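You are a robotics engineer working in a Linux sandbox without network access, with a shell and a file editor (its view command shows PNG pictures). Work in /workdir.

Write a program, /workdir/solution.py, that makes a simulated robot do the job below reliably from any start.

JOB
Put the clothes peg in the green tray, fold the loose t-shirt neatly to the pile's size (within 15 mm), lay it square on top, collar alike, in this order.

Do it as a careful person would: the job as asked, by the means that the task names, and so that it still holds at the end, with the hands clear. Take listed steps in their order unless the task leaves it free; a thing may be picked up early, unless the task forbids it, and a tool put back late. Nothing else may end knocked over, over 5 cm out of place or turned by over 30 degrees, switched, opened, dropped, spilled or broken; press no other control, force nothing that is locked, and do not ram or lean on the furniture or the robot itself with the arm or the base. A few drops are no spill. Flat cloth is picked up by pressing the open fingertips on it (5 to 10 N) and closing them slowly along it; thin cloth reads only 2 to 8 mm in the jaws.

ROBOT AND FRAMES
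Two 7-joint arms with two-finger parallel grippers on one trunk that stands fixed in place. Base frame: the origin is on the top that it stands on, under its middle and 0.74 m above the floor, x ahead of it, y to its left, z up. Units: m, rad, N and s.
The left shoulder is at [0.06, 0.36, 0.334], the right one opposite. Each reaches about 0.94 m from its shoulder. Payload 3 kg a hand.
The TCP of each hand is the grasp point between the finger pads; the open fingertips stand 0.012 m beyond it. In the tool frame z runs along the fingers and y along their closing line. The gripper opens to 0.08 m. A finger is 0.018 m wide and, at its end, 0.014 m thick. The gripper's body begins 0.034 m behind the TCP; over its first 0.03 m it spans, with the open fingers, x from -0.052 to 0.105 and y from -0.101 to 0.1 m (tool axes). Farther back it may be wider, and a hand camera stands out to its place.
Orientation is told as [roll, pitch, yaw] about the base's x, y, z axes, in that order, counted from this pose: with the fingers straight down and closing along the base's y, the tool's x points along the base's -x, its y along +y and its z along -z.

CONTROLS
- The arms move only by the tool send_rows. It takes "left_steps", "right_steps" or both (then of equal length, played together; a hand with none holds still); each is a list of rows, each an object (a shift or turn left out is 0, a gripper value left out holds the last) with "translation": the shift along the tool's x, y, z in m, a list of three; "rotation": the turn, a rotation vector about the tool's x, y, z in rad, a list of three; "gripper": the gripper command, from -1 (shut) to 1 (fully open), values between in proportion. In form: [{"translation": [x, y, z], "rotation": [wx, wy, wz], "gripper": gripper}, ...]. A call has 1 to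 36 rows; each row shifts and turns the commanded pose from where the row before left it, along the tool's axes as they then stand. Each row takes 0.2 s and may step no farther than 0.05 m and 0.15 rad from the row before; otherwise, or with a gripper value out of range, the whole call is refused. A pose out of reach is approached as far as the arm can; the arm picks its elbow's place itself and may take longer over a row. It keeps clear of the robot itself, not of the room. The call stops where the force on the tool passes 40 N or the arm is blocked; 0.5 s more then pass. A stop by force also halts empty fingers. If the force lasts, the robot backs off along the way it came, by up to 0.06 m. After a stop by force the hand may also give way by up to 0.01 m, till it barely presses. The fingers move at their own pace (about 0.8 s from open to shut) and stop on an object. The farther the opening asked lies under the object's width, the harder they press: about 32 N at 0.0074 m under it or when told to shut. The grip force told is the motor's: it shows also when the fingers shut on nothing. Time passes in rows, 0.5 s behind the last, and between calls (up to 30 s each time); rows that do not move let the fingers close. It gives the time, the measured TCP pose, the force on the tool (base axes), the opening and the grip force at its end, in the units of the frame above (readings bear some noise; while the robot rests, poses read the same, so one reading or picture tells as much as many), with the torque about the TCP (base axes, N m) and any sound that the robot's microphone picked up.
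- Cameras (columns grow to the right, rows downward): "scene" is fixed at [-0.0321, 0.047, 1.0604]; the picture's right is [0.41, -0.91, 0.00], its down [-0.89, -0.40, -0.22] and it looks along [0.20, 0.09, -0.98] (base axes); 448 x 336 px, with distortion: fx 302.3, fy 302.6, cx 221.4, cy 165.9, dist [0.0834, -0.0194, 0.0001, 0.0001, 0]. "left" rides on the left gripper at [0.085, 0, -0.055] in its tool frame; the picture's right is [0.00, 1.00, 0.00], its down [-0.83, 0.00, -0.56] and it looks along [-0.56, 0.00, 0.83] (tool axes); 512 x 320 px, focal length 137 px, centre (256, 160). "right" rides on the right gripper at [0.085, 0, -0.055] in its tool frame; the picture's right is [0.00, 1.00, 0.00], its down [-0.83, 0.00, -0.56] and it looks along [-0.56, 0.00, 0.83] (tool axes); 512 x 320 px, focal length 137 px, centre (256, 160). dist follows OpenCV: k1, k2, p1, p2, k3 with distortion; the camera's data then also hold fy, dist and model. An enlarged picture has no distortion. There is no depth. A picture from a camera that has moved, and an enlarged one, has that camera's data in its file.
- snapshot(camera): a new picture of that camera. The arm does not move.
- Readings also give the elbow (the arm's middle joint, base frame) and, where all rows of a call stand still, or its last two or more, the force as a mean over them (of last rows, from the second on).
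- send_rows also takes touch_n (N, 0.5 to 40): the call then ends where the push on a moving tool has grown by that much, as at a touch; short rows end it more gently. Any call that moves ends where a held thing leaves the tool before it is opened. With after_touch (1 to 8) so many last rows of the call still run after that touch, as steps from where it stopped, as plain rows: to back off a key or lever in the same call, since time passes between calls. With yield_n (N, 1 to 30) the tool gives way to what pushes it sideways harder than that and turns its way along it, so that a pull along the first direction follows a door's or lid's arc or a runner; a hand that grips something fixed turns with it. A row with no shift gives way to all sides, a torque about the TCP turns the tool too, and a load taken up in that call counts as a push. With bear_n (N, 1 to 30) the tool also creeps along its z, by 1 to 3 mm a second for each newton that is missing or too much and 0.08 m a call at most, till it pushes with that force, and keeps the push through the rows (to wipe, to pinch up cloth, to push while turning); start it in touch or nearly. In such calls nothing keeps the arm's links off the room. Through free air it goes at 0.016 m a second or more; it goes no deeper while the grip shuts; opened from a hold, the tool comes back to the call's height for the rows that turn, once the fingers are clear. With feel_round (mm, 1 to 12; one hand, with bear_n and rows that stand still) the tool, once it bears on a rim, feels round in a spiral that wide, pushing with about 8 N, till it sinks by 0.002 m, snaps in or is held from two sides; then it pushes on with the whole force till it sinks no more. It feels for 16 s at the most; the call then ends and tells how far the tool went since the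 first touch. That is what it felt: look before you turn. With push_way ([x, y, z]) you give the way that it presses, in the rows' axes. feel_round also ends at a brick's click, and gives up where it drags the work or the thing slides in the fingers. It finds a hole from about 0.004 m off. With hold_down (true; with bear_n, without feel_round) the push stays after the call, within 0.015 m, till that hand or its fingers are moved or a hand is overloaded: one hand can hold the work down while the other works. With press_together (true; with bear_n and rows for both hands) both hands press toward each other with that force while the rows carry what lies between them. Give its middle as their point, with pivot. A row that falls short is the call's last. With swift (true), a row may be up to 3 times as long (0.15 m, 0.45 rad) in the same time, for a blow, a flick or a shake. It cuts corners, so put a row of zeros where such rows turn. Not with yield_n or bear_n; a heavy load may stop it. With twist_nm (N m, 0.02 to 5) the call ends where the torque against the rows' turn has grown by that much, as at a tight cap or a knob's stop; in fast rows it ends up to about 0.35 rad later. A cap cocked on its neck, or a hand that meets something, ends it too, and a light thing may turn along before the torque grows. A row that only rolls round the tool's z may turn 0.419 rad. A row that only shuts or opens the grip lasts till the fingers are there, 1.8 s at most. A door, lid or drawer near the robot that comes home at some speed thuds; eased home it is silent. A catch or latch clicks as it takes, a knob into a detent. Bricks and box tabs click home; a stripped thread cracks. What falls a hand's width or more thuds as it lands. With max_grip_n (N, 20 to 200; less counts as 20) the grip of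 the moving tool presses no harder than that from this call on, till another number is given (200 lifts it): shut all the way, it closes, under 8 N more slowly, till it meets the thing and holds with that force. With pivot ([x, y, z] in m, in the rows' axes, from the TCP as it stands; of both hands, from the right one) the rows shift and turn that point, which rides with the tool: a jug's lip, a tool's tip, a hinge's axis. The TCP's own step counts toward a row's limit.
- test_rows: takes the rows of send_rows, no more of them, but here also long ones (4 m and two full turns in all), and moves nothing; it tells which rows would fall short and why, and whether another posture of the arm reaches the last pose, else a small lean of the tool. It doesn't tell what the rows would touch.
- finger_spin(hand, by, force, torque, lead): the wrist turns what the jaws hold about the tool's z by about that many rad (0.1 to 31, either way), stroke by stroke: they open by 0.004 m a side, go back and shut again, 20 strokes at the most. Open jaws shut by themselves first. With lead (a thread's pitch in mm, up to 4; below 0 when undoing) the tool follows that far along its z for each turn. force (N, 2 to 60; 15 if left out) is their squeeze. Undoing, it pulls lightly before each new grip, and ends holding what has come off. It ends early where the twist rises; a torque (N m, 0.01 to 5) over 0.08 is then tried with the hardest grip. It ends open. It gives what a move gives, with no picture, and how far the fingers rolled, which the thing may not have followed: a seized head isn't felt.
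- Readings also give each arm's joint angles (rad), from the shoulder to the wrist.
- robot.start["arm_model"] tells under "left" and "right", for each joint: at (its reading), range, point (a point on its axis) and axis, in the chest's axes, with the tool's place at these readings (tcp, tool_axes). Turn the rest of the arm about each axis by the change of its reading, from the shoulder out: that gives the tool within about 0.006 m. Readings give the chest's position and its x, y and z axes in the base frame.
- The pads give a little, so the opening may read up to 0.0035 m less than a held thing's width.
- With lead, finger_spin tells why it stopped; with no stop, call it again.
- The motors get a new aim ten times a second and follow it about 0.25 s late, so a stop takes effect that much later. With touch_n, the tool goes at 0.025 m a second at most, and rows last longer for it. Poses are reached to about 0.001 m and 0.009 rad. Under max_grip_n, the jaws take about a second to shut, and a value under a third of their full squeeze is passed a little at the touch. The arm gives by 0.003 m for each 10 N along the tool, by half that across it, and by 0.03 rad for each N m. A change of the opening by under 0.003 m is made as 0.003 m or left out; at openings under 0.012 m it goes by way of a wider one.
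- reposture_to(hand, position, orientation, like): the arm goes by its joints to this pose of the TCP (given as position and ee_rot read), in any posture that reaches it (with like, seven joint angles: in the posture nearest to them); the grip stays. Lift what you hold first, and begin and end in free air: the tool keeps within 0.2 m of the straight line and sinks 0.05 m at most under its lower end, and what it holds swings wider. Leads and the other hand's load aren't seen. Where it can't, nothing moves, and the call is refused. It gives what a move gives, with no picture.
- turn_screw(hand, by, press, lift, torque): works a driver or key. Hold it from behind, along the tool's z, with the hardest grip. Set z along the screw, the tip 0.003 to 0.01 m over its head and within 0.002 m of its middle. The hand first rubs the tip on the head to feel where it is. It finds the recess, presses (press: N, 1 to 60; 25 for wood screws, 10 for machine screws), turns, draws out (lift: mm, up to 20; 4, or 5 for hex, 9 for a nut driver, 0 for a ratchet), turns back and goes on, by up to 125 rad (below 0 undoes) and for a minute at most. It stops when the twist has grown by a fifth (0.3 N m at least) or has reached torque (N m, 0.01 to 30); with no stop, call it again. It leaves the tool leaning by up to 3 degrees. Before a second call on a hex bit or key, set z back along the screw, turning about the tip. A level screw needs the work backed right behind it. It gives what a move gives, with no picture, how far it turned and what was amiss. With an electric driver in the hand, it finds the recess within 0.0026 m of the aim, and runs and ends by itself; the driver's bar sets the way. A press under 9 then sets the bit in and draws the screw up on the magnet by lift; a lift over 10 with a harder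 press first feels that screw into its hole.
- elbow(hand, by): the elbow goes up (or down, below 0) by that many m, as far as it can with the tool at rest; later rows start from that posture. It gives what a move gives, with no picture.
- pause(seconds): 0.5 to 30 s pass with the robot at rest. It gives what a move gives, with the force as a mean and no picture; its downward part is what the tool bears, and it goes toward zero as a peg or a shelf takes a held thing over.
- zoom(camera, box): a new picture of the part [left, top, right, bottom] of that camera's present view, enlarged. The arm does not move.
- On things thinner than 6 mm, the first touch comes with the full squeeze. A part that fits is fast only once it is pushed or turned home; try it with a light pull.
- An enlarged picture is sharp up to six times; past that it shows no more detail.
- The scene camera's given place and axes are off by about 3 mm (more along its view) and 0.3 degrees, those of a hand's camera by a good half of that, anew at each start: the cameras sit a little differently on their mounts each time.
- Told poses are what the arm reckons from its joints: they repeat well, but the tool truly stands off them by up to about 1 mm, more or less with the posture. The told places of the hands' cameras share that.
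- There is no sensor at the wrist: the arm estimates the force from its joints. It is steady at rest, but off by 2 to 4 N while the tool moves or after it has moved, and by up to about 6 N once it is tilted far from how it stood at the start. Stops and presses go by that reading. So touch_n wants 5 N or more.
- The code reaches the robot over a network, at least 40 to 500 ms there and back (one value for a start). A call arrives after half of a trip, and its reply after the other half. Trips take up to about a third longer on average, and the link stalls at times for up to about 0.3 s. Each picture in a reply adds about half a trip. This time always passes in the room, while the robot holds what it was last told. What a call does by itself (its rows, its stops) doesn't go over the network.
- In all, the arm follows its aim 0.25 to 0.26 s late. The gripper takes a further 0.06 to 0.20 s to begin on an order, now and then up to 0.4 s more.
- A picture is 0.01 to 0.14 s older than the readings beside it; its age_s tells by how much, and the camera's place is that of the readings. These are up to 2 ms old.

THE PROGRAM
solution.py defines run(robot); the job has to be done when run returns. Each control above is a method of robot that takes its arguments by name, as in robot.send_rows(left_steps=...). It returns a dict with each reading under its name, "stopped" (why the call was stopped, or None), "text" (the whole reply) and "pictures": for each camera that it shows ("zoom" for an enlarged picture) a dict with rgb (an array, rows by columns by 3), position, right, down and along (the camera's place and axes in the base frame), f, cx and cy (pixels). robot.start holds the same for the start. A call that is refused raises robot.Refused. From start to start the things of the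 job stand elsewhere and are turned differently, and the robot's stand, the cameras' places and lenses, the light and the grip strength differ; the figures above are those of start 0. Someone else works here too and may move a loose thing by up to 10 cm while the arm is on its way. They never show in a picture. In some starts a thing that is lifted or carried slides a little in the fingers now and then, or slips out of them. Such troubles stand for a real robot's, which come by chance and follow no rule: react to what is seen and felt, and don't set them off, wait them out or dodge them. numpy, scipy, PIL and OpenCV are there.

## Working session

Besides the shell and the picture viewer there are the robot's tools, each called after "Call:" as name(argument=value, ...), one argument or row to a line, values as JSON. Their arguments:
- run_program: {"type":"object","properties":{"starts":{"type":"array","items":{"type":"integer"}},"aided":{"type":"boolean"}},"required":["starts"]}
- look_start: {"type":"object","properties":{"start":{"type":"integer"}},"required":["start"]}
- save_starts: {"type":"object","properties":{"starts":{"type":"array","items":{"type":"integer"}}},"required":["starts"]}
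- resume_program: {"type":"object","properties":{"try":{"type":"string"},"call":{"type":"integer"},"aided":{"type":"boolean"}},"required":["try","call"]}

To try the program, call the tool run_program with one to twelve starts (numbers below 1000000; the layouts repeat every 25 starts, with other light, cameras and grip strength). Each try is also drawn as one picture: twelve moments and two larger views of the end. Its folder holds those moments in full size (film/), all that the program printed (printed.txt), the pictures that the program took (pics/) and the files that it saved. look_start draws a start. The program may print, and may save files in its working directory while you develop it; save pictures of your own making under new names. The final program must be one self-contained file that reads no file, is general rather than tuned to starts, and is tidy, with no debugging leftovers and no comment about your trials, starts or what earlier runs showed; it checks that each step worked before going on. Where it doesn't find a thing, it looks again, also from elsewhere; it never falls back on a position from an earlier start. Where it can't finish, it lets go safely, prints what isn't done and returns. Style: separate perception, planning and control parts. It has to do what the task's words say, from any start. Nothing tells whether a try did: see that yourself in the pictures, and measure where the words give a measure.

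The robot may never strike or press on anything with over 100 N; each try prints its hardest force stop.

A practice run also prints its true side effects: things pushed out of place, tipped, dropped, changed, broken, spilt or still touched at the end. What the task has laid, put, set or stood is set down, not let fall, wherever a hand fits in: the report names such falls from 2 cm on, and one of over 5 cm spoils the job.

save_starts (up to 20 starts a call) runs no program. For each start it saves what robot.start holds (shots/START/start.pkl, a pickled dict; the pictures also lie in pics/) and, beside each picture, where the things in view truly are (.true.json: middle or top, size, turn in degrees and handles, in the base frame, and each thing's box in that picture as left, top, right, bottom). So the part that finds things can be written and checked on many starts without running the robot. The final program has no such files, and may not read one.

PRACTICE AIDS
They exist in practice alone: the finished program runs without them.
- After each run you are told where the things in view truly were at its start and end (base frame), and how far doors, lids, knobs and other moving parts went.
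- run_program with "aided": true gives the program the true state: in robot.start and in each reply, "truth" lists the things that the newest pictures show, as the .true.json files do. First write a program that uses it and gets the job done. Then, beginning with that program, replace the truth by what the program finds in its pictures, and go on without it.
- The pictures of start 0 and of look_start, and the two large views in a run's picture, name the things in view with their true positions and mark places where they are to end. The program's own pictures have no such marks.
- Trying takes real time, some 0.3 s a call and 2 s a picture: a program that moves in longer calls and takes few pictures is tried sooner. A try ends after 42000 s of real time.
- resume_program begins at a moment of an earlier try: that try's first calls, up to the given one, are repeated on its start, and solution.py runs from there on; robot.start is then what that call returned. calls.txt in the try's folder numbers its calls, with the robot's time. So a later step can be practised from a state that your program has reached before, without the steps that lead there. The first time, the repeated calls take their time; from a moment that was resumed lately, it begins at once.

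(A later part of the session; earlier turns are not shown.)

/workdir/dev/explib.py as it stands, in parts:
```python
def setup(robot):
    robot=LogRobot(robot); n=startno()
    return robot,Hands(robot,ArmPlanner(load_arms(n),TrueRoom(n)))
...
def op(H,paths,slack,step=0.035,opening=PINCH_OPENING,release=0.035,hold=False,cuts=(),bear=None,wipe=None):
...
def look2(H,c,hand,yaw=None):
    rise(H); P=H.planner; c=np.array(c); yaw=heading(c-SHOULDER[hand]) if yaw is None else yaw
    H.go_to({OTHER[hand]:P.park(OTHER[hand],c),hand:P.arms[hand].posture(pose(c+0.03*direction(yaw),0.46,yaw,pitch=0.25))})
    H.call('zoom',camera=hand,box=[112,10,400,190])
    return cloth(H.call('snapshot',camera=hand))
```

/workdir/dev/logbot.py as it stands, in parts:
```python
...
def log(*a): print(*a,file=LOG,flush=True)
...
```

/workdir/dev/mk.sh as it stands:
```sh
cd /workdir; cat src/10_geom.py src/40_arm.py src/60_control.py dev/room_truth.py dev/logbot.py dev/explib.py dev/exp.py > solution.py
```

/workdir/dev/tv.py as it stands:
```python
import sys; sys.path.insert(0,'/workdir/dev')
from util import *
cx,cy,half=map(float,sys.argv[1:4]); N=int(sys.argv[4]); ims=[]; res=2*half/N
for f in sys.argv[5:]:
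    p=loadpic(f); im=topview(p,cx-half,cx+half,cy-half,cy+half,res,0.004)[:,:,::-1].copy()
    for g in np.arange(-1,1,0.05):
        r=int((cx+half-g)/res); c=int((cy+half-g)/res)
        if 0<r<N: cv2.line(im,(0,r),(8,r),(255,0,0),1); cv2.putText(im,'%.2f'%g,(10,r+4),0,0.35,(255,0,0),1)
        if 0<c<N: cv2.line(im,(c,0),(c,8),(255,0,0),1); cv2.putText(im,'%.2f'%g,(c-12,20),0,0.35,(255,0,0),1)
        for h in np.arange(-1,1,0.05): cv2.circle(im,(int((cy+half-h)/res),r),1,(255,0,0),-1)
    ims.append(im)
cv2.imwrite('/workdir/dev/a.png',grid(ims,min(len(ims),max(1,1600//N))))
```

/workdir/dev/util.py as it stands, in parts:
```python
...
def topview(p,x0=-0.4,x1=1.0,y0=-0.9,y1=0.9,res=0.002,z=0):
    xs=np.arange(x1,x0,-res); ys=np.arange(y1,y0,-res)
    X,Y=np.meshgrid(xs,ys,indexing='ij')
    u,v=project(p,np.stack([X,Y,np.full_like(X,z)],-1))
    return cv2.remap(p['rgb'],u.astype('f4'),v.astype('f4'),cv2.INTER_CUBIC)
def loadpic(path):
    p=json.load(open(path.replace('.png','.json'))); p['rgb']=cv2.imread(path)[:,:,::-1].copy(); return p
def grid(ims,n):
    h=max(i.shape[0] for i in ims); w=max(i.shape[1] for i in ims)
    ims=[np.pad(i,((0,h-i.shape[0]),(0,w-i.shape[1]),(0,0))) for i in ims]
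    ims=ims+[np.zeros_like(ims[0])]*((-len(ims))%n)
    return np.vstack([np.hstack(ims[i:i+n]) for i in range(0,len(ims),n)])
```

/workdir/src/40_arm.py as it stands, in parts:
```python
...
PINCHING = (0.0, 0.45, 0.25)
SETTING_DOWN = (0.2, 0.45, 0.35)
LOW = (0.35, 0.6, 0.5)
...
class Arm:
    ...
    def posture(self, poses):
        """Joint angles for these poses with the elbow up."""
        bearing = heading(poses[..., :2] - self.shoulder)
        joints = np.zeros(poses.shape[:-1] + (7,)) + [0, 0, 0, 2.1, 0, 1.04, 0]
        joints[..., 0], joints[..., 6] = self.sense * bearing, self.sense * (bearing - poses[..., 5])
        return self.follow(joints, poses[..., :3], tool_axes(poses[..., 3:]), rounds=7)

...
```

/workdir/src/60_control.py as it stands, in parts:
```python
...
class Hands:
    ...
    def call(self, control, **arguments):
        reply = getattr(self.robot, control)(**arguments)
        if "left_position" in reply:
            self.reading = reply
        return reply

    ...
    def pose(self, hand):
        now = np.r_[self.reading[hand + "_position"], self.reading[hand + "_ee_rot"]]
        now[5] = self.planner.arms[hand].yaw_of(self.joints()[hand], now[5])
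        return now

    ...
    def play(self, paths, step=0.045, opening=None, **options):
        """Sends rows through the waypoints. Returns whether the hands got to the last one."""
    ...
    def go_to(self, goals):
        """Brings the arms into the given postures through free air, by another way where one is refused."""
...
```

Call:
resume_program(
  try="023_start55",
  call=90,
  aided=true,
)

```text
start 55: the program ran to its end; ended at 261 s after 15 calls; force stops 0; side effects: none; picture: runs/024_start55/film.png
truly, at the start (base frame, m): clothes peg middle [0.226, -0.018, 0.007], turned -17.0 degrees; green tray top [0.161, 0.589, 0.004], turned -179.0 degrees; orange t-shirt middle [0.403, 0.226, 0.022], its own corners (two of the hem, then the upper outer ends) [[0.438, 0.27, 0.003], [0.402, 0.219, 0.002], [0.346, 0.267, 0.001], [0.494, 0.143, 0.002]], the middle of its top edge [0.378, 0.174, 0.002], 22% lying open; folded orange t-shirt middle [0.473, 0.506, 0.031], turned 91.0 degrees; folded orange t-shirt middle [0.462, 0.514, 0.01], turned 88.0 degrees; green tray middle [0.161, 0.589, 0.014], turned 91.0 degrees
truly, at the end (base frame, m): clothes peg middle [0.133, 0.013, 0.007], turned -15.0 degrees; orange t-shirt middle [0.481, 0.015, 0.014], its own corners (two of the hem, then the upper outer ends) [[0.535, 0.088, 0.014], [0.561, -0.056, 0.005], [0.535, 0.004, 0.005], [0.481, 0.088, 0.016]], the middle of its top edge [0.609, 0.016, 0.01], 32% lying open; folded orange t-shirt middle [0.473, 0.506, 0.031], turned 91.0 degrees; folded orange t-shirt middle [0.462, 0.514, 0.01], turned 88.0 degrees; green tray middle [0.161, 0.589, 0.014], turned 91.0 degrees; scroll middle [0.436, -0.914, 0.016],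 turned 160.0 degrees; scroll middle [0.355, -0.914, 0.016], turned -60.0 degrees; price sign middle [-0.008, 0.62, 0.067], turned 90.0 degrees; scroll middle [0.274, -0.914, 0.016], turned 80.0 degrees
```

```bash
cd /workdir; cut -c1-150 runs/024_start55/log.txt | tail -40; python dev/tv.py 0.48 0.02 0.2 780 $(ls runs/024_start55/pics/*zoom*.png | tail -2); tail -3 runs/024_start55/calls.txt
```

```text
    right p=[0.2389, -0.0542, 0.0562] rot=[-0.002, -0.044, 1.469] F=[-1.0, -0.5, -0.3] w=0.0248 g=0.0 J=[1.138, 0.169, -0.037, 2.857, 0.278, 0.077, -0
    cloth [[0.602, 0.094, 0.026], [0.621, -0.037, 0.023], [0.287, 0.025, 0.027], [0.276, 0.03, 0.012]] neck [0.198, 0.014, 0.018] open 0.55 top 0.035
#4 send_rows 3 cpu 0.0 real 4.9s t=238.4 stop=None
    left p=[0.2435, 0.0936, 0.0179] rot=[0.003, -0.02, -1.583] F=[0.2, 0.6, 1.8] w=0.025 g=0.1 J=[0.935, 0.302, 0.079, 2.897, 0.209, -0.077, -0.78]
    right p=[0.2408, -0.0536, 0.018] rot=[-0.003, -0.046, 1.468] F=[-0.3, -0.3, 5.0] w=0.0248 g=0.4 J=[1.018, 0.333, 0.089, 2.812, 0.328, -0.049, -0.6
    cloth [[0.602, 0.095, 0.025], [0.621, -0.037, 0.023], [0.286, 0.026, 0.027], [0.276, 0.031, 0.012]] neck [0.198, 0.014, 0.018] open 0.56 top 0.035
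#5 send_rows 5 cpu 0.0 real 20.6s t=240.8 stop=None
    left p=[0.2437, 0.0929, 0.0182] rot=[0.0, -0.019, -1.581] F=[0.7, 0.6, 4.8] w=0.0022 g=41.2 J=[0.934, 0.3, 0.08, 2.894, 0.209, -0.07, -0.78]
    right p=[0.2412, -0.0533, 0.0183] rot=[-0.002, -0.042, 1.466] F=[-1.4, 0.2, 4.6] w=0.0027 g=41.2 J=[1.023, 0.332, 0.082, 2.808, 0.328, -0.04, -0.6
    cloth [[0.596, 0.093, 0.027], [0.615, -0.039, 0.024], [0.282, 0.027, 0.027], [0.27, 0.031, 0.011]] neck [0.201, 0.017, 0.017] open 0.55 top 0.034
held ['left', 'right']
#6 send_rows 23 cpu 0.4 real 42.4s t=246.7 stop=None
    left p=[0.5601, 0.0949, 0.0405] rot=[-0.136, -0.012, -1.621] F=[-1.1, 0.2, 1.0] w=0.002 g=41.1 J=[0.255, 0.6, 0.215, 2.044, -0.099, 0.632, -1.096]
    right p=[0.563, -0.0548, 0.0392] rot=[0.154, -0.169, 1.475] F=[-0.4, -0.1, 1.4] w=0.0025 g=41.4 J=[0.241, 0.639, 0.267, 2.019, 0.127, 0.548, -1.13
    cloth [[0.54, 0.089, 0.012], [0.562, -0.056, 0.006], [0.535, 0.004, 0.004], [0.482, 0.088, 0.016]] neck [0.531, 0.015, 0.045] open 0.27 top 0.062
ok True
#7 send_rows 1 cpu 0.0 real 7.8s t=247.8 stop=None
    left p=[0.5599, 0.095, 0.0407] rot=[-0.136, -0.012, -1.621] F=[-0.8, 0.4, 0.9] w=0.02 g=0.2 J=[0.255, 0.6, 0.215, 2.044, -0.099, 0.632, -1.096]
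    right p=[0.5631, -0.0548, 0.0394] rot=[0.154, -0.169, 1.475] F=[-0.2, -0.1, 1.5] w=0.0196 g=0.0 J=[0.241, 0.639, 0.267, 2.019, 0.127, 0.548, -1.13
    cloth [[0.535, 0.087, 0.012], [0.561, -0.056, 0.006], [0.535, 0.004, 0.005], [0.481, 0.088, 0.017]] neck [0.521, 0.015, 0.045] open 0.27 top 0.062
#8 send_rows 3 cpu 0.0 real 7.2s t=249.1 stop=None
    left p=[0.6001, 0.0949, 0.0411] rot=[-0.138, -0.011, -1.62] F=[-1.8, -0.7, -0.6] w=0.02 g=0.1 J=[0.244, 0.675, 0.206, 1.895, -0.106, 0.709, -1.122
    right p=[0.6031, -0.0545, 0.0384] rot=[0.155, -0.169, 1.475] F=[-1.0, 0.2, -0.7] w=0.0196 g=0.0 J=[0.236, 0.714, 0.25, 1.869, 0.105, 0.628, -1.145
    cloth [[0.535, 0.088, 0.014], [0.561, -0.056, 0.005], [0.535, 0.004, 0.005], [0.481, 0.088, 0.017]] neck [0.569, 0.019, 0.019] open 0.3 top 0.047
#9 send_rows 4 cpu 0.0 real 8.2s t=250.6 stop=None
    left p=[0.6003, 0.1499, 0.1419] rot=[-0.011, -0.124, -1.806] F=[-0.8, 0.6, -0.4] w=0.02 g=0.0 J=[0.03, 0.382, 0.323, 2.115, 0.009, 0.66, -1.482]
    right p=[0.6051, -0.1104, 0.1429] rot=[0.215, -0.124, 1.511] F=[-0.8, -0.9, 0.1] w=0.0196 g=0.0 J=[0.141, 0.483, 0.26, 1.911, 0.103, 0.908, -1.213
    cloth [[0.535, 0.088, 0.014], [0.561, -0.056, 0.005], [0.535, 0.004, 0.005], [0.481, 0.088, 0.016]] neck [0.609, 0.016, 0.01] open 0.32 top 0.045
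#10 send_rows 2 cpu 0.0 real 1.8s t=251.7 stop=None
    left p=[0.5998, 0.1501, 0.1999] rot=[-0.012, -0.122, -1.803] F=[0.4, -0.8, -1.4] w=0.02 g=0.1 J=[0.01, 0.274, 0.344, 2.094, 0.044, 0.787, -1.492]
    right p=[0.6052, -0.1095, 0.2002] rot=[0.213, -0.122, 1.512] F=[0.4, 0.3, 0.4] w=0.0196 g=0.0 J=[0.129, 0.393, 0.272, 1.887, 0.115, 1.021, -1.203]
    cloth [[0.535, 0.088, 0.014], [0.561, -0.056, 0.005], [0.535, 0.004, 0.005], [0.481, 0.088, 0.016]] neck [0.609, 0.016, 0.01] open 0.32 top 0.045
#11 reposture_to left cpu 0.1 real 1.9s t=254.6 stop=None
    left p=[0.3523, 0.6614, 0.3001] rot=[-0.005, -0.003, 0.801] F=[-1.1, -1.0, -0.2] w=0.02 g=0.1 J=[-0.78, -0.351, -0.021, 2.531, -0.003, 0.958, 0.00
#12 reposture_to right cpu 0.0 real 1.6s t=257.3 stop=None
    right p=[0.5049, 0.0368, 0.4599] rot=[-0.004, 0.253, 0.597] F=[-1.5, 1.0, 0.6] w=0.0196 g=0.0 J=[0.672, 0.316, 0.058, 1.279, 0.012, 1.798, 0.134]
#13 zoom right cpu 0.0 real 0.5s t=None stop=None
#14 snapshot right cpu 0.0 real 0.5s t=None stop=None
#15 reposture_to right cpu 0.0 real 2.0s t=261.1 stop=None
    right p=[0.4058, -0.5971, 0.3005] rot=[0.005, 0.002, -0.602] F=[0.3, -0.8, 0.0] w=0.0196 g=0.1 J=[-0.611, -0.349, 0.007, 2.527, 0.01, 0.965, -0.00
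103 257.5 s zoom
104 257.8 s snapshot
105 261.1 s reposture_to
```

View /workdir/dev/a.png

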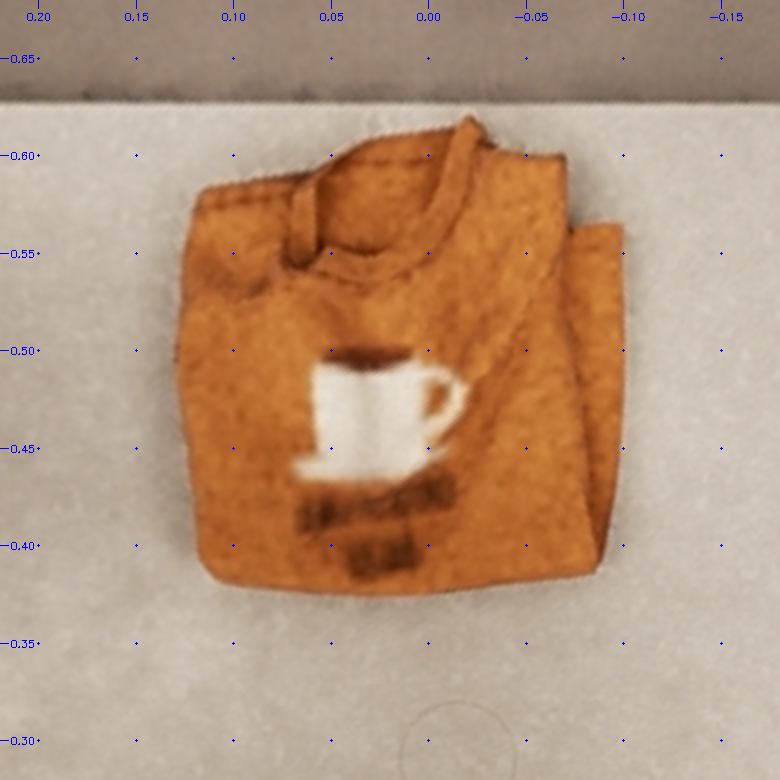

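```bash
cd /workdir && cat > dev/exp.py <<'EOF'
def run(robot):
    robot,H=setup(robot); A=np.array
    pc=A([0.473,0.506]); v=int(open('/workdir/dev/variant').read()); open('/workdir/dev/variant','w').write(str(v+1))
    R=(0.1,0.1,0.0)
    if v==0:
        g=A([0.487,0.108]); y=0
        path=[pose(g,0.018,y),pose(g+[0,0.05],0.09,y),pose((0.473,0.33),0.12,y),pose((0.473,0.52),0.12,y),pose((0.473,0.587),0.07,y)]
        op(H,{'left':path},[PINCHING,R,R,R,R],opening=0.03,release=0.025,step=0.025,cuts=[3])
    if v==1:
        g=A([0.392,0.02]); y=1.57
        path=[pose(g,0.018,y),pose((0.37,0.04),0.12,y-0.2),pose((0.33,0.15),0.18,y-1.0),pose((0.31,0.33),0.19,y-1.6),pose((0.34,0.47),0.2,y-2.3),pose((0.42,0.51),0.2,y-3.0),pose((0.52,0.506),0.15,y-3.14),pose((0.575,0.506),0.07,y-3.14)]
        op(H,{'left':path},[PINCHING,R,LOW,LOW,LOW,R,R,R],opening=0.03,release=0.025,step=0.025,cuts=[4,6])
    if v==2:
        g=A([0.535,0.015]); y=1.57
        path=[pose(g,0.018,y),pose((0.52,0.015),0.14,y),pose((0.46,0.015),0.29,y),pose((0.40,0.506),0.31,y),pose((0.37,0.506),0.24,y),pose((0.46,0.506),0.18,y),pose((0.52,0.506),0.07,y)]
        op(H,{'left':path},[PINCHING,R,R,R,R,R,R],opening=0.03,release=0.025,step=0.03,cuts=[3,5])
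    look2(H,pc,'left')
EOF
echo 0 > dev/variant; sh dev/mk.sh
```

```text
(no output)
```

Call:
resume_program(
  try="024_start55",
  call=105,
  aided=true,
)

```text
start 55: the program ran to its end; ended at 282 s after 13 calls; force stops 0; side effects: none; picture: runs/025_start55/film.png
truly, at the start (base frame, m): clothes peg middle [0.226, -0.018, 0.007], turned -17.0 degrees; green tray top [0.161, 0.589, 0.004], turned -179.0 degrees; orange t-shirt middle [0.403, 0.226, 0.022], its own corners (two of the hem, then the upper outer ends) [[0.438, 0.27, 0.003], [0.402, 0.219, 0.002], [0.346, 0.267, 0.001], [0.494, 0.143, 0.002]], the middle of its top edge [0.378, 0.174, 0.002], 22% lying open; folded orange t-shirt middle [0.473, 0.506, 0.031], turned 91.0 degrees; folded orange t-shirt middle [0.462, 0.514, 0.01], turned 88.0 degrees; green tray middle [0.161, 0.589, 0.014], turned 91.0 degrees
truly, at the end (base frame, m): clothes peg middle [0.133, 0.013, 0.007], turned -15.0 degrees; green tray top [0.161, 0.589, 0.004], turned -179.0 degrees; orange t-shirt middle [0.467, 0.435, 0.037], its own corners (two of the hem, then the upper outer ends) [[0.534, 0.425, 0.002], [0.478, 0.294, 0.012], [0.514, 0.362, 0.007], [0.489, 0.46, 0.052]], the middle of its top edge [0.553, 0.445, 0.055], 33% lying open; folded orange t-shirt middle [0.474, 0.532, 0.031], turned 89.0 degrees
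```

Call:
resume_program(
  try="024_start55",
  call=105,
  aided=true,
)

```text
start 55: the program ran to its end; ended at 290 s after 15 calls; force stops 0; side effects: none; picture: runs/026_start55/film.png
truly, at the start (base frame, m): clothes peg middle [0.226, -0.018, 0.007], turned -17.0 degrees; green tray top [0.161, 0.589, 0.004], turned -179.0 degrees; orange t-shirt middle [0.403, 0.226, 0.022], its own corners (two of the hem, then the upper outer ends) [[0.438, 0.27, 0.003], [0.402, 0.219, 0.002], [0.346, 0.267, 0.001], [0.494, 0.143, 0.002]], the middle of its top edge [0.378, 0.174, 0.002], 22% lying open; folded orange t-shirt middle [0.473, 0.506, 0.031], turned 91.0 degrees; folded orange t-shirt middle [0.462, 0.514, 0.01], turned 88.0 degrees; green tray middle [0.161, 0.589, 0.014], turned 91.0 degrees
truly, at the end (base frame, m): clothes peg middle [0.133, 0.013, 0.007], turned -15.0 degrees; green tray top [0.161, 0.589, 0.004], turned -179.0 degrees; orange t-shirt middle [0.469, 0.49, 0.055], its own corners (two of the hem, then the upper outer ends) [[0.396, 0.416, 0.048], [0.386, 0.502, 0.053], [0.402, 0.493, 0.059], [0.403, 0.407, 0.031]], the middle of its top edge [0.359, 0.493, 0.048], 27% lying open; folded orange t-shirt middle [0.473, 0.506, 0.031], turned 91.0 degrees
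```

Call:
resume_program(
  try="024_start55",
  call=105,
  aided=true,
)

```text
start 55: the program ran to its end; ended at 290 s after 16 calls; force stops 0; side effects: none; picture: runs/027_start55/film.png
truly, at the start (base frame, m): clothes peg middle [0.226, -0.018, 0.007], turned -17.0 degrees; green tray top [0.161, 0.589, 0.004], turned -179.0 degrees; orange t-shirt middle [0.403, 0.226, 0.022], its own corners (two of the hem, then the upper outer ends) [[0.438, 0.27, 0.003], [0.402, 0.219, 0.002], [0.346, 0.267, 0.001], [0.494, 0.143, 0.002]], the middle of its top edge [0.378, 0.174, 0.002], 22% lying open; folded orange t-shirt middle [0.473, 0.506, 0.031], turned 91.0 degrees; folded orange t-shirt middle [0.462, 0.514, 0.01], turned 88.0 degrees; green tray middle [0.161, 0.589, 0.014], turned 91.0 degrees
truly, at the end (base frame, m): clothes peg middle [0.133, 0.013, 0.007], turned -15.0 degrees; green tray top [0.161, 0.589, 0.004], turned -179.0 degrees; orange t-shirt middle [0.426, 0.478, 0.059], its own corners (two of the hem, then the upper outer ends) [[0.477, 0.381, 0.04], [0.391, 0.33, 0.011], [0.408, 0.405, 0.072], [0.402, 0.548, 0.048]], the middle of its top edge [0.515, 0.505, 0.043], 25% lying open; folded orange t-shirt middle [0.473, 0.506, 0.031], turned 91.0 degrees
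```

```bash
cd /workdir; sed -i 's/res,0.004)/res,float(os.environ.get("Z",0.004)))/; s/^import sys;/import sys,os;/' dev/tv.py; Z=0.06 python dev/tv.py 0.473 0.506 0.18 520 runs/02[567]_start55/pics/*zoom*.png
```

```text
(no output)
```

View /workdir/dev/a.png

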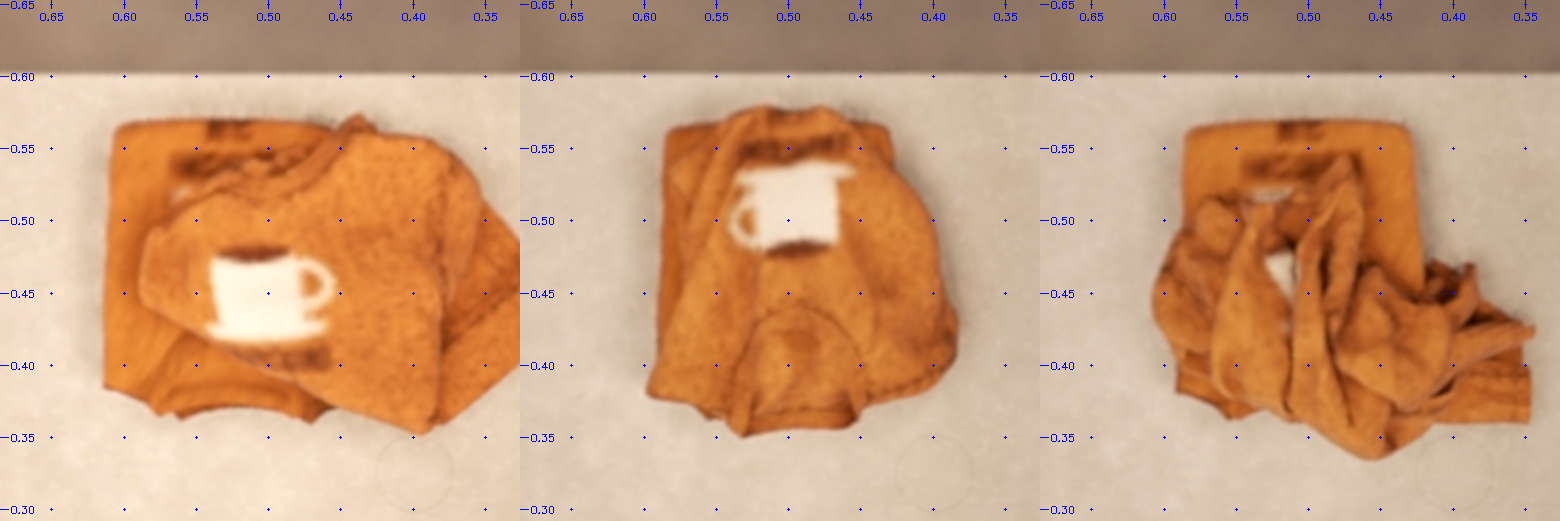

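```bash
cd /workdir && cat > dev/exp.py <<'EOF'
def run(robot):
    robot,H=setup(robot); A=np.array; P=H.planner
    y=1.57
    path=[pose((0.468,0.635),0.13,y),pose((0.468,0.635),0.017,y),pose((0.468,0.365),0.017,y),pose((0.468,0.38),0.017,y),pose((0.468,0.38),0.2,y)]
    H.go_to({'left':P.arms['left'].posture(path[0])})
    H.play({'left':path[1:2]},opening=0.08,step=0.03)
    H.play({'left':path[2:3]},step=0.02)
    H.play({'left':path[3:]})
    r=H.call('snapshot',camera='scene')
    piles=[t for t in r['truth'] if isinstance(t,dict) and 'folded' in t.get('name','')]; log(piles)
    pc=A(max(piles,key=lambda t:t['centre'][2])['centre'][:2]); P.room.pile.centre=pc
    paths={}
    for h,g,sg in (('left',A([0.394,0.098]),1),('right',A([0.397,-0.062]),-1)):
        yy=pc[1]+sg*0.08
        paths[h]=[pose(g,0.018,y),pose(g+[0.03,0],0.12,y),pose(g+[0.12,0],0.25,y),pose(g+[0.17,0],0.32,y),pose((pc[0]+0.10,yy),0.32,y),pose((pc[0]+0.085,yy),0.27,y),pose((pc[0]-0.02,yy),0.2,y),pose((pc[0]-0.10,yy),0.075,y)]
    op(H,paths,[PINCHING,LOW,LOW,LOW,LOW,LOW,LOW,SETTING_DOWN],opening=0.03,release=0.025,step=0.03,cuts=[4,6])
    look2(H,pc,'left')
EOF
sh dev/mk.sh
```

```text
(no output)
```

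Call:
resume_program(
  try="024_start55",
  call=105,
  aided=true,
)

```text
start 55: the program ran to its end; ended at 308 s after 21 calls; force stops 0; side effects: stall pile was pushed out of place; picture: runs/028_start55/film.png
truly, at the start (base frame, m): clothes peg middle [0.226, -0.018, 0.007], turned -17.0 degrees; green tray top [0.161, 0.589, 0.004], turned -179.0 degrees; orange t-shirt middle [0.403, 0.226, 0.022], its own corners (two of the hem, then the upper outer ends) [[0.438, 0.27, 0.003], [0.402, 0.219, 0.002], [0.346, 0.267, 0.001], [0.494, 0.143, 0.002]], the middle of its top edge [0.378, 0.174, 0.002], 22% lying open; folded orange t-shirt middle [0.473, 0.506, 0.031], turned 91.0 degrees; folded orange t-shirt middle [0.462, 0.514, 0.01], turned 88.0 degrees; green tray middle [0.161, 0.589, 0.014], turned 91.0 degrees
truly, at the end (base frame, m): clothes peg middle [0.133, 0.013, 0.007], turned -15.0 degrees; green tray top [0.161, 0.589, 0.004], turned -179.0 degrees; orange t-shirt middle [0.454, 0.255, 0.051], its own corners (two of the hem, then the upper outer ends) [[0.528, 0.344, 0.046], [0.52, 0.169, 0.031], [0.508, 0.224, 0.047], [0.462, 0.365, 0.049]], the middle of its top edge [0.589, 0.253, 0.048], 36% lying open; folded orange t-shirt middle [0.477, 0.262, 0.031], turned 93.0 degrees
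```

```bash
cd /workdir; cut -c1-400 runs/028_start55/log.txt | cut -c1-200; Z=0.06 python dev/tv.py 0.473 0.26 0.18 700 runs/028_start55/pics/*zoom*.png
```

```text
#1 reposture_to left cpu 0.0 real 1.3s t=263.3 stop=None
    left p=[0.4684, 0.635, 0.13] rot=[0.004, 0.0, 1.565] F=[-1.1, 0.2, 0.3] w=0.02 g=0.1 J=[-0.576, 0.192, -0.016, 2.426, 0.0, 0.525, 0.974]
#2 send_rows 4 cpu 0.0 real 0.9s t=264.8 stop=None
    left p=[0.468, 0.6344, 0.0167] rot=[-0.002, -0.003, 1.574] F=[0.6, -1.5, -1.4] w=0.0799 g=0.0 J=[-0.571, 0.497, -0.017, 2.381, 0.024, 0.26, 0.965]
    cloth [[0.535, 0.088, 0.014], [0.561, -0.056, 0.005], [0.535, 0.004, 0.005], [0.481, 0.088, 0.016]] neck [0.609, 0.016, 0.01] open 0.32 top 0.045
#3 send_rows 14 cpu 0.0 real 4.1s t=268.2 stop=None
    left p=[0.4687, 0.3658, 0.018] rot=[-0.002, 0.004, 1.567] F=[0.3, 0.5, -0.5] w=0.0799 g=0.0 J=[0.009, 0.38, -0.01, 2.644, 0.065, 0.115, 1.503]
    cloth [[0.535, 0.088, 0.014], [0.561, -0.056, 0.005], [0.535, 0.004, 0.005], [0.481, 0.088, 0.016]] neck [0.609, 0.016, 0.01] open 0.32 top 0.045
#4 send_rows 6 cpu 0.0 real 1.3s t=270.1 stop=None
    left p=[0.4676, 0.3796, 0.2007] rot=[0.003, -0.004, 1.576] F=[-0.1, -0.2, -1.0] w=0.0799 g=0.0 J=[0.033, -0.195, -0.084, 2.676, -0.031, 0.665, 1.553]
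    cloth [[0.535, 0.088, 0.014], [0.561, -0.056, 0.005], [0.535, 0.004, 0.005], [0.481, 0.088, 0.016]] neck [0.609, 0.016, 0.01] open 0.32 top 0.045
#5 snapshot scene cpu 0.0 real 0.6s t=None stop=None
[{'name': 'folded orange t-shirt', 'centre': [0.477, 0.262, 0.031], 'size': [0.189, 0.229, 0.021], 'yaw': 93.0, 'tilt': 0, 'foot_top_z': [0.021, 0.042]}, {'name': 'folded orange t-shirt', 'centre': [0
route spare 0.026
#6 reposture_to left cpu 0.6 real 2.9s t=275.1 stop=None
    left p=[0.3932, 0.1478, 0.1327] rot=[-0.087, 0.276, -1.74] F=[-1.5, 0.1, 0.7] w=0.0799 g=0.1 J=[0.45, 0.033, 0.173, 2.597, -0.319, 0.74, -0.843]
#7 reposture_to right cpu 0.0 real 1.8s t=278.1 stop=None
    right p=[0.3975, -0.1118, 0.1331] rot=[0.068, -0.279, 1.562] F=[1.9, -0.5, -1.1] w=0.0196 g=0.0 J=[0.567, 0.01, 0.059, 2.688, 0.693, 0.419, -1.578]
#8 send_rows 3 cpu 0.0 real 2.9s t=279.5 stop=None
    left p=[0.3942, 0.0977, 0.0586] rot=[-0.002, -0.002, -1.636] F=[0.5, -0.1, -1.4] w=0.0304 g=0.0 J=[0.426, 0.272, 0.197, 2.625, -0.197, 0.255, -0.829]
    right p=[0.3974, -0.0626, 0.058] rot=[0.002, -0.084, 1.566] F=[-1.3, -0.5, 1.5] w=0.0295 g=0.1 J=[0.78, 0.307, -0.024, 2.569, 0.326, 0.22, -1.126]
    cloth [[0.535, 0.088, 0.014], [0.561, -0.056, 0.005], [0.535, 0.004, 0.005], [0.481, 0.088, 0.016]] neck [0.609, 0.016, 0.01] open 0.32 top 0.045
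#9 send_rows 3 cpu 0.0 real 6.4s t=280.8 stop=None
    left p=[0.3941, 0.0972, 0.0196] rot=[0.005, -0.011, -1.637] F=[-1.8, 1.1, 3.4] w=0.0304 g=0.0 J=[0.49, 0.401, 0.115, 2.594, -0.274, 0.143, -0.77]
    right p=[0.3974, -0.0613, 0.0205] rot=[-0.007, -0.089, 1.576] F=[-3.4, 0.3, 8.3] w=0.0295 g=0.0 J=[0.721, 0.431, 0.045, 2.538, 0.367, 0.115, -1.176]
    cloth [[0.535, 0.089, 0.013], [0.561, -0.056, 0.006], [0.535, 0.005, 0.005], [0.481, 0.089, 0.015]] neck [0.606, 0.018, 0.011] open 0.31 top 0.045
#10 send_rows 5 cpu 0.0 real 81.4s t=288.5 stop=None
    left p=[0.3944, 0.0976, 0.0198] rot=[0.005, -0.011, -1.635] F=[0.3, 0.9, 4.8] w=0.0023 g=29.2 J=[0.487, 0.401, 0.117, 2.594, -0.272, 0.145, -0.771]
    right p=[0.3982, -0.0606, 0.0206] rot=[-0.003, -0.087, 1.575] F=[-2.3, -0.2, 7.3] w=0.0077 g=6.3 J=[0.723, 0.431, 0.042, 2.532, 0.361, 0.126, -1.173]
    cloth [[0.534, 0.089, 0.013], [0.559, -0.057, 0.006], [0.533, 0.003, 0.005], [0.479, 0.089, 0.015]] neck [0.601, 0.02, 0.009] open 0.31 top 0.046
held ['left', 'right']
#11 send_rows 13 cpu 0.0 real 27.9s t=291.8 stop=None
    left p=[0.5641, 0.0986, 0.317] rot=[0.005, 0.009, -1.576] F=[-1.6, -0.4, -2.3] w=0.0023 g=28.9 J=[-0.056, 0.086, 0.55, 2.018, -0.063, 1.051, -1.052]
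    right p=[0.5666, -0.0636, 0.317] rot=[-0.103, -0.154, 1.573] F=[-0.7, 0.1, 0.8] w=0.0041 g=40.1 J=[0.707, 0.052, -0.197, 2.091, 0.126, 0.838, -1.131]
    cloth [[0.565, 0.086, 0.108], [0.578, -0.064, 0.119], [0.568, -0.02, 0.135], [0.552, 0.106, 0.184]] neck [0.619, 0.009, 0.09] open 0.15 top 0.32
ok True
#12 snapshot scene cpu 0.0 real 1.7s t=None stop=None
#13 send_rows 11 cpu 0.0 real 17.4s t=295.0 stop=None
    left p=[0.5624, 0.3414, 0.2699] rot=[-0.068, -0.091, -1.589] F=[0.5, 0.4, -0.6] w=0.0023 g=28.3 J=[-0.258, -0.024, 0.269, 2.253, 0.115, 0.984, -1.651]
    right p=[0.562, 0.1822, 0.2708] rot=[-0.056, -0.143, 1.625] F=[1.0, 0.3, 0.0] w=0.0041 g=40.3 J=[0.923, 0.579, -0.147, 1.44, 0.175, 0.995, -0.899]
    cloth [[0.542, 0.338, 0.059], [0.559, 0.18, 0.073], [0.542, 0.218, 0.088], [0.54, 0.355, 0.139]] neck [0.59, 0.252, 0.038] open 0.15 top 0.274
ok True
#14 snapshot scene cpu 0.0 real 1.3s t=None stop=None
#15 send_rows 10 cpu 0.0 real 22.5s t=298.0 stop=None
    left p=[0.3777, 0.3416, 0.075] rot=[-0.094, -0.235, -1.609] F=[1.0, 0.9, 0.4] w=0.0023 g=29.1 J=[-0.171, 0.037, 0.222, 2.868, 0.616, 0.401, -2.155]
    right p=[0.3771, 0.182, 0.0747] rot=[0.08, -0.047, 1.518] F=[-0.3, -0.1, 0.4] w=0.0041 g=39.7 J=[1.107, 0.614, -0.08, 1.904, 0.237, 0.632, -0.672]
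    cloth [[0.528, 0.344, 0.047], [0.52, 0.169, 0.032], [0.508, 0.224, 0.048], [0.462, 0.365, 0.049]] neck [0.588, 0.253, 0.049] open 0.34 top 0.078
ok True
#16 send_rows 1 cpu 0.0 real 10.5s t=299.1 stop=None
    left p=[0.3778, 0.3416, 0.0752] rot=[-0.094, -0.235, -1.609] F=[0.8, 0.9, 0.3] w=0.0254 g=0.0 J=[-0.171, 0.035, 0.222, 2.868, 0.614, 0.401, -2.155]
    right p=[0.377, 0.1819, 0.0744] rot=[0.082, -0.047, 1.519] F=[-0.4, -0.2, -0.1] w=0.0252 g=0.1 J=[1.107, 0.614, -0.08, 1.904, 0.237, 0.634, -0.672]
    cloth [[0.528, 0.344, 0.046], [0.52, 0.169, 0.031], [0.508, 0.224, 0.047], [0.462, 0.365, 0.049]] neck [0.589, 0.253, 0.048] open 0.35 top 0.077
#17 send_rows 3 cpu 0.0 real 10.7s t=300.4 stop=None
    left p=[0.3769, 0.3912, 0.1751] rot=[-0.167, -0.275, -1.64] F=[0.5, -0.4, -0.1] w=0.0254 g=0.0 J=[-0.339, -0.283, 0.159, 2.801, 0.34, 0.89, -2.107]
    right p=[0.3771, 0.131, 0.1745] rot=[-0.042, 0.04, 1.548] F=[-0.5, 0.8, 1.0] w=0.0252 g=0.0 J=[1.189, 0.325, -0.185, 2.073, 0.003, 0.761, -0.539]
    cloth [[0.528, 0.344, 0.046], [0.52, 0.169, 0.031], [0.508, 0.224, 0.047], [0.462, 0.365, 0.049]] neck [0.589, 0.253, 0.048] open 0.36 top 0.077
#18 reposture_to left cpu 0.1 real 3.3s t=304.1 stop=None
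    left p=[0.5064, 0.2544, 0.4599] rot=[0.0, 0.25, -0.234] F=[-0.6, 0.4, 0.6] w=0.0254 g=0.0 J=[0.136, -0.155, 0.087, 1.878, 0.012, 1.669, -0.012]
#19 reposture_to right cpu 0.0 real 2.4s t=307.6 stop=None
    right p=[0.4469, -0.5242, 0.2997] rot=[0.0, 0.0, -0.403] F=[0.4, 0.7, -0.5] w=0.0252 g=0.1 J=[-0.393, -0.346, -0.007, 2.527, -0.003, 0.96, 0.005]
#20 zoom left cpu 0.0 real 0.6s t=None stop=None
#21 snapshot left cpu 0.0 real 0.5s t=None stop=None
```

View /workdir/dev/a.png

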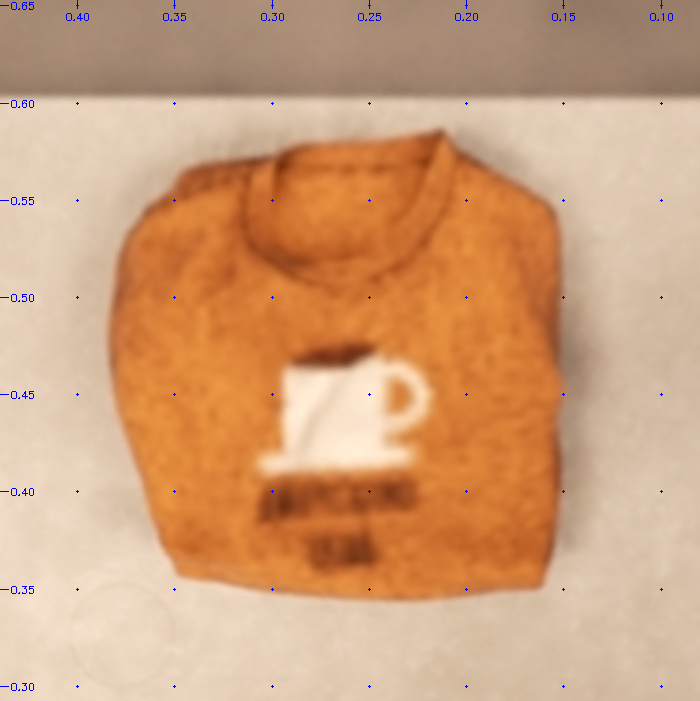

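```bash
cd /workdir && for r in 008_start5 008_start30 009_start55 010_start55 011_start55 012_start55 014_start55; do echo $r $(ls runs/$r/pics 2>/dev/null | grep png | tr '\n' ' '); done; tail -45 runs/012_start55/solution.py | cut -c1-260
```

```text
008_start5 000_left.png 000_right.png 000_scene.png 008_zoom.png 009_scene.png 021_right.png 022_zoom.png 023_scene.png 024_zoom.png 025_zoom.png 026_zoom.png 027_zoom.png
008_start30 000_left.png 000_right.png 000_scene.png 008_zoom.png 009_scene.png 028_right.png 029_zoom.png 030_scene.png 031_zoom.png 032_zoom.png 033_zoom.png 034_zoom.png
009_start55 026_scene.png
010_start55 026_scene.png 038_zoom.png 039_scene.png
011_start55 026_scene.png 036_zoom.png 038_scene.png
012_start55 026_scene.png
014_start55 026_scene.png 036_scene.png 037_left.png 046_zoom.png 047_right.png
            if extra: log('    TEXT',' | '.join(extra)[:400])
            c=cloth(r)
            if c and name=='send_rows': log('    cloth',c['own_corners'],'neck',c['neck'],'open',c['lies_open'],'top',c['top_z'])
            return r
        return call


def setup(robot):
    robot=LogRobot(robot); n=startno()
    return robot,Hands(robot,ArmPlanner(load_arms(n),TrueRoom(n)))
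def rise(H,hs=HANDS,z=0.14,**k):
    hs=[h for h in hs if H.pose(h)[2]<z-0.01]
    if hs: H.play({h:[raised(H.pose(h),z)] for h in hs},**k)
def look(H,c,park=None):
    rise(H)
    H.go_to({'left':park if park is not None else pose((0.45,0.62),0.3,0.5),'right':pose(np.array(c)+0.03*direction(0.6),0.46,0.6,pitch=0.25)})
    if H.opening('right')<0.07: H.set_opening(['right'],0.08)
    H.call('zoom',camera='right',box=[112,10,400,190])
    return cloth(H.call('snapshot',camera='right'))
def op(H,paths,slack,step=0.035,opening=PINCH_OPENING,release=0.035,hold=False,cuts=()):
    route,spare=H.planner.route(H.joints([h for h in HANDS if h not in paths]),paths,slack); log('route spare',round(spare,3))
    hs=list(paths); rise(H)
    hov={h:raised(route[h][0],0.14) for h in hs}
    try: H.go_to(hov)
    except Trouble:
        H.go_to({'left':pose((0.45,0.62),0.3,0.5),'right':pose((0.45,-0.5),0.3,0.)}); H.go_to(hov)
    for h in hs: route[h][:,5]+=2*math.pi*round((H.pose(h)[5]-route[h][0,5])/2/math.pi)
    H.play({h:[raised(route[h][0],0.05)] for h in hs},opening=opening); H.play({h:[route[h][0]] for h in hs},step=0.015)
    log('held',H.pinch(hs))
    b=[1,*cuts,len(slack)]
    for i,j in zip(b,b[1:]):
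        ok=H.move({h:route[h][i:j] for h in hs},slack[i:j],step=step); log('ok',ok)
        if not ok: raise Trouble('short')
        if j<len(slack): H.call('snapshot',camera='scene'); H.call('snapshot',camera=hs[0])
    if not hold: H.set_opening(hs,release); rise(H)
def run(robot):
    robot,H=setup(robot)
    t=cloth(H.call('snapshot',camera='scene')); oc=np.array(t['own_corners'])[:,:2]
    hl,hr=(oc[0],oc[1]) if oc[0,1]>oc[1,1] else (oc[1],oc[0])
    u=unit(hl-hr); n=left_of(u)
    gl,gr=hl-0.017*u+0.015*n,hr+0.017*u+0.015*n
    y=heading(u); h=dist(gl,gr)/2-0.003
    pts=[(0.42,0.25),(0.30,0.47),(0.14,0.47),(0.14,0.44),(0.50,0.10),(0.59,0.025)]
    op(H,{'left':[pose(gl,0.015,y)]+[pose((x,h+0.02),z,1.57) for x,z in pts],'right':[pose(gr,0.015,y)]+[pose((x,-h+0.02),z,1.57) for x,z in pts]},[PINCHING,ALOFT,ALOFT,ALOFT,ALOFT,LOW,SETTING_DOWN],cuts=[4])
    look(H,(0.38,0.02))
```

```bash
cd /workdir && python - <<'EOF'
import sys; sys.path.insert(0,'dev')
from util import *
ims=[]
for f in ['runs/010_start55/pics/038_zoom.png','runs/011_start55/pics/036_zoom.png','runs/014_start55/pics/046_zoom.png']:
    p=loadpic(f); ims.append(topview(p,0.08,0.70,-0.29,0.33,0.0012,0.004)[:,:,::-1])
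cv2.imwrite('dev/a.png',grid(ims,3))
EOF
for r in 009 010 011; do tail -22 runs/${r}_start55/solution.py | cut -c1-250 | sed -n '/^def run/,$p'; done; ls old; cat runs/016_start55/calls.txt | head -33 | tr '\n' ';'
```

```text
def runno(): return int(os.getcwd().split('/')[-1].split('_')[0])
def look(b,y=0.0,x=0.36,other=(0.45,0.55,0.3),z=0.42,side=True):
    pl,pr=b.pose('left'),b.pose('right')
    b.go({'right':[pr.raised_to(max(0.15,pr.position[2])),Pose([x,y,z],0.5)],'left':[pl.raised_to(max(0.15,pl.position[2])),Pose(other,pl.yaw)]},grip={'right':0.08})
    b.call('zoom',camera='right',box=[96,0,416,200])
    return cloth(b.call('snapshot',camera='scene'))
def run(robot):
    b=Bot(robot); P=Pose
    t=cloth(b.call('snapshot',camera='scene')); oc=np.array(t['own_corners'])[:,:2]
    hl,hr=(oc[0],oc[1]) if oc[0,1]>oc[1,1] else (oc[1],oc[0])
    u=unit(hl-hr); n=left_of(u)
    gl,gr=hl-0.017*u+0.015*n,hr+0.017*u+0.015*n
    yl,yr=heading(-u),heading(u)
    b.go({'left':[P([*gl,0.15],yl),P([*gl,0.022],yl)],'right':[P([*gr,0.15],yr),P([*gr,0.022],yr)]},grip=0.035)
    b.go({'left':[P([*gl,0.015],yl)],'right':[P([*gr,0.015],yr)]}); b.pinch_pos(HANDS,0.035)
    h=dist(gl,gr)/2-0.005
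    pts=[(0.42,0.25),(0.30,0.47),(0.17,0.47),(0.17,0.41),(0.54,0.06),(0.59,0.025)]
    b.go({'left':[P([x,h+0.02,z],-1.57) for x,z in pts],'right':[P([x,-h+0.02,z],1.57) for x,z in pts]},step=0.035)
    b.grip(HANDS,0.04)
    look(b)
def runno(): return int(os.getcwd().split('/')[-1].split('_')[0])
def look(b,y=0.0,x=0.36,other=(0.45,0.55,0.3),z=0.42,side=True):
    pl,pr=b.pose('left'),b.pose('right')
    b.go({'right':[pr.raised_to(max(0.15,pr.position[2])),Pose([x,y,z],0.5)],'left':[pl.raised_to(max(0.15,pl.position[2])),Pose(other,pl.yaw)]},grip={'right':0.08})
    b.call('zoom',camera='right',box=[96,0,416,200])
    return cloth(b.call('snapshot',camera='scene'))
def run(robot):
    b=Bot(robot); P=Pose
    t=cloth(b.call('snapshot',camera='scene')); oc=np.array(t['own_corners'])[:,:2]
    hl,hr=(oc[0],oc[1]) if oc[0,1]>oc[1,1] else (oc[1],oc[0])
    u=unit(hl-hr); n=left_of(u)
    gl,gr=hl-0.017*u+0.015*n,hr+0.017*u+0.015*n
    yl,yr=heading(-u),heading(u)
    b.upright('right',P([*gr,0.15],yr)); b.upright('left',P([*gl,0.15],yl))
    b.go({'left':[P([*gl,0.022],yl),P([*gl,0.015],yl)],'right':[P([*gr,0.022],yr),P([*gr,0.015],yr)]},grip=0.035)
    b.pinch_pos(HANDS,0.035)
    h=dist(gl,gr)/2-0.005
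    pts=[(0.42,0.25),(0.30,0.47),(0.19,0.47),(0.19,0.41),(0.54,0.06),(0.59,0.025)]
    if runno()%2: pts=[(0.42,0.25),(0.30,0.49),(0.17,0.49),(0.17,0.46),(0.27,0.39),(0.45,0.22),(0.56,0.07),(0.60,0.025)]
    b.go({'left':[P([x,h+0.02,z],-1.57) for x,z in pts],'right':[P([x,-h+0.02,z],1.57) for x,z in pts]},step=0.035)
    b.grip(HANDS,0.04)
    look(b)
def runno(): return int(os.getcwd().split('/')[-1].split('_')[0])
def look(b,y=0.0,x=0.36,other=(0.45,0.55,0.3),z=0.42,side=True):
    pl,pr=b.pose('left'),b.pose('right')
    b.go({'right':[pr.raised_to(max(0.15,pr.position[2])),Pose([x,y,z],0.5)],'left':[pl.raised_to(max(0.15,pl.position[2])),Pose(other,pl.yaw)]},grip={'right':0.08})
    b.call('zoom',camera='right',box=[96,0,416,200])
    return cloth(b.call('snapshot',camera='scene'))
def run(robot):
    b=Bot(robot); P=Pose
    t=cloth(b.call('snapshot',camera='scene')); oc=np.array(t['own_corners'])[:,:2]
    hl,hr=(oc[0],oc[1]) if oc[0,1]>oc[1,1] else (oc[1],oc[0])
    u=unit(hl-hr); n=left_of(u)
    gl,gr=hl-0.017*u+0.015*n,hr+0.017*u+0.015*n
    yl,yr=heading(-u),heading(u)
    b.upright('right',P([*gr,0.15],yr)); b.upright('left',P([*gl,0.15],yl))
    b.go({'left':[P([*gl,0.022],yl),P([*gl,0.015],yl)],'right':[P([*gr,0.022],yr),P([*gr,0.015],yr)]},grip=0.035)
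    b.pinch_pos(HANDS,0.035)
    h=dist(gl,gr)/2-0.005
    pts=[(0.42,0.25),(0.30,0.47),(0.19,0.47),(0.19,0.41),(0.54,0.06),(0.59,0.025)]
    if runno()%2: pts=[(0.42,0.25),(0.30,0.49),(0.17,0.49),(0.17,0.46),(0.27,0.39),(0.45,0.22),(0.56,0.07),(0.60,0.025)]
    b.go({'left':[P([x,h+0.02,z],-1.57) for x,z in pts],'right':[P([x,-h+0.02,z],1.57) for x,z in pts]},step=0.035)
    b.grip(HANDS,0.04)
    look(b)
10_geom.py
40_arm.py
mini.py
1 2.5 s reposture_to;2 5.5 s send_rows;3 12.8 s send_rows;4 19.5 s send_rows;5 22.0 s send_rows;6 22.2 s zoom;7 22.5 s snapshot;8 26.3 s send_rows;9 29.2 s send_rows;10 33.0 s send_rows;11 34.1 s send_rows;12 35.2 s send_rows;13 36.4 s send_rows;14 37.5 s send_rows;15 45.6 s send_rows;16 47.3 s send_rows;17 51.0 s send_rows;18 51.2 s snapshot;19 54.9 s reposture_to;20 58.1 s reposture_to;21 59.7 s send_rows;22 61.0 s send_rows;23 63.8 s send_rows;24 68.7 s send_rows;25 68.9 s snapshot;26 69.1 s snapshot;27 74.9 s send_rows;28 76.2 s send_rows;29 77.5 s send_rows;30 80.1 s reposture_to;31 83.0 s reposture_to;32 84.5 s send_rows;33 84.7 s snapshot;
```

View /workdir/dev/a.png

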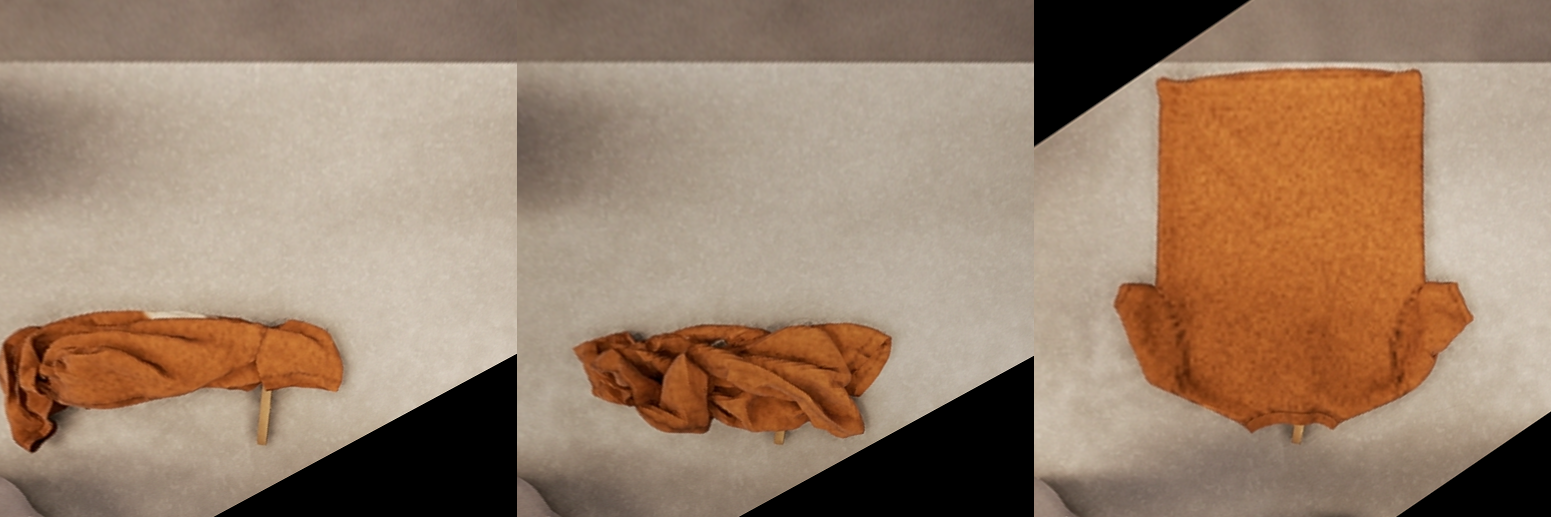

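```bash
cd /workdir && python - <<'EOF'
import sys,glob; sys.path.insert(0,'dev')
from util import *
ims=[]
for d in sorted(glob.glob('runs/008_*')):
    f=sorted(glob.glob(d+'/pics/*scene.png'))[-1]
    p=loadpic(f); im=topview(p,0.05,0.70,-0.35,0.45,0.002,0.004)[:,:,::-1].copy(); cv2.putText(im,d[9:],(5,20),0,0.6,(255,0,0),2); ims.append(im)
cv2.imwrite('dev/a.png',grid(ims,4))
EOF
sed -n '/^def runno/,$p' runs/008_start55/solution.py | cut -c1-250
```

```text
(no output)
```

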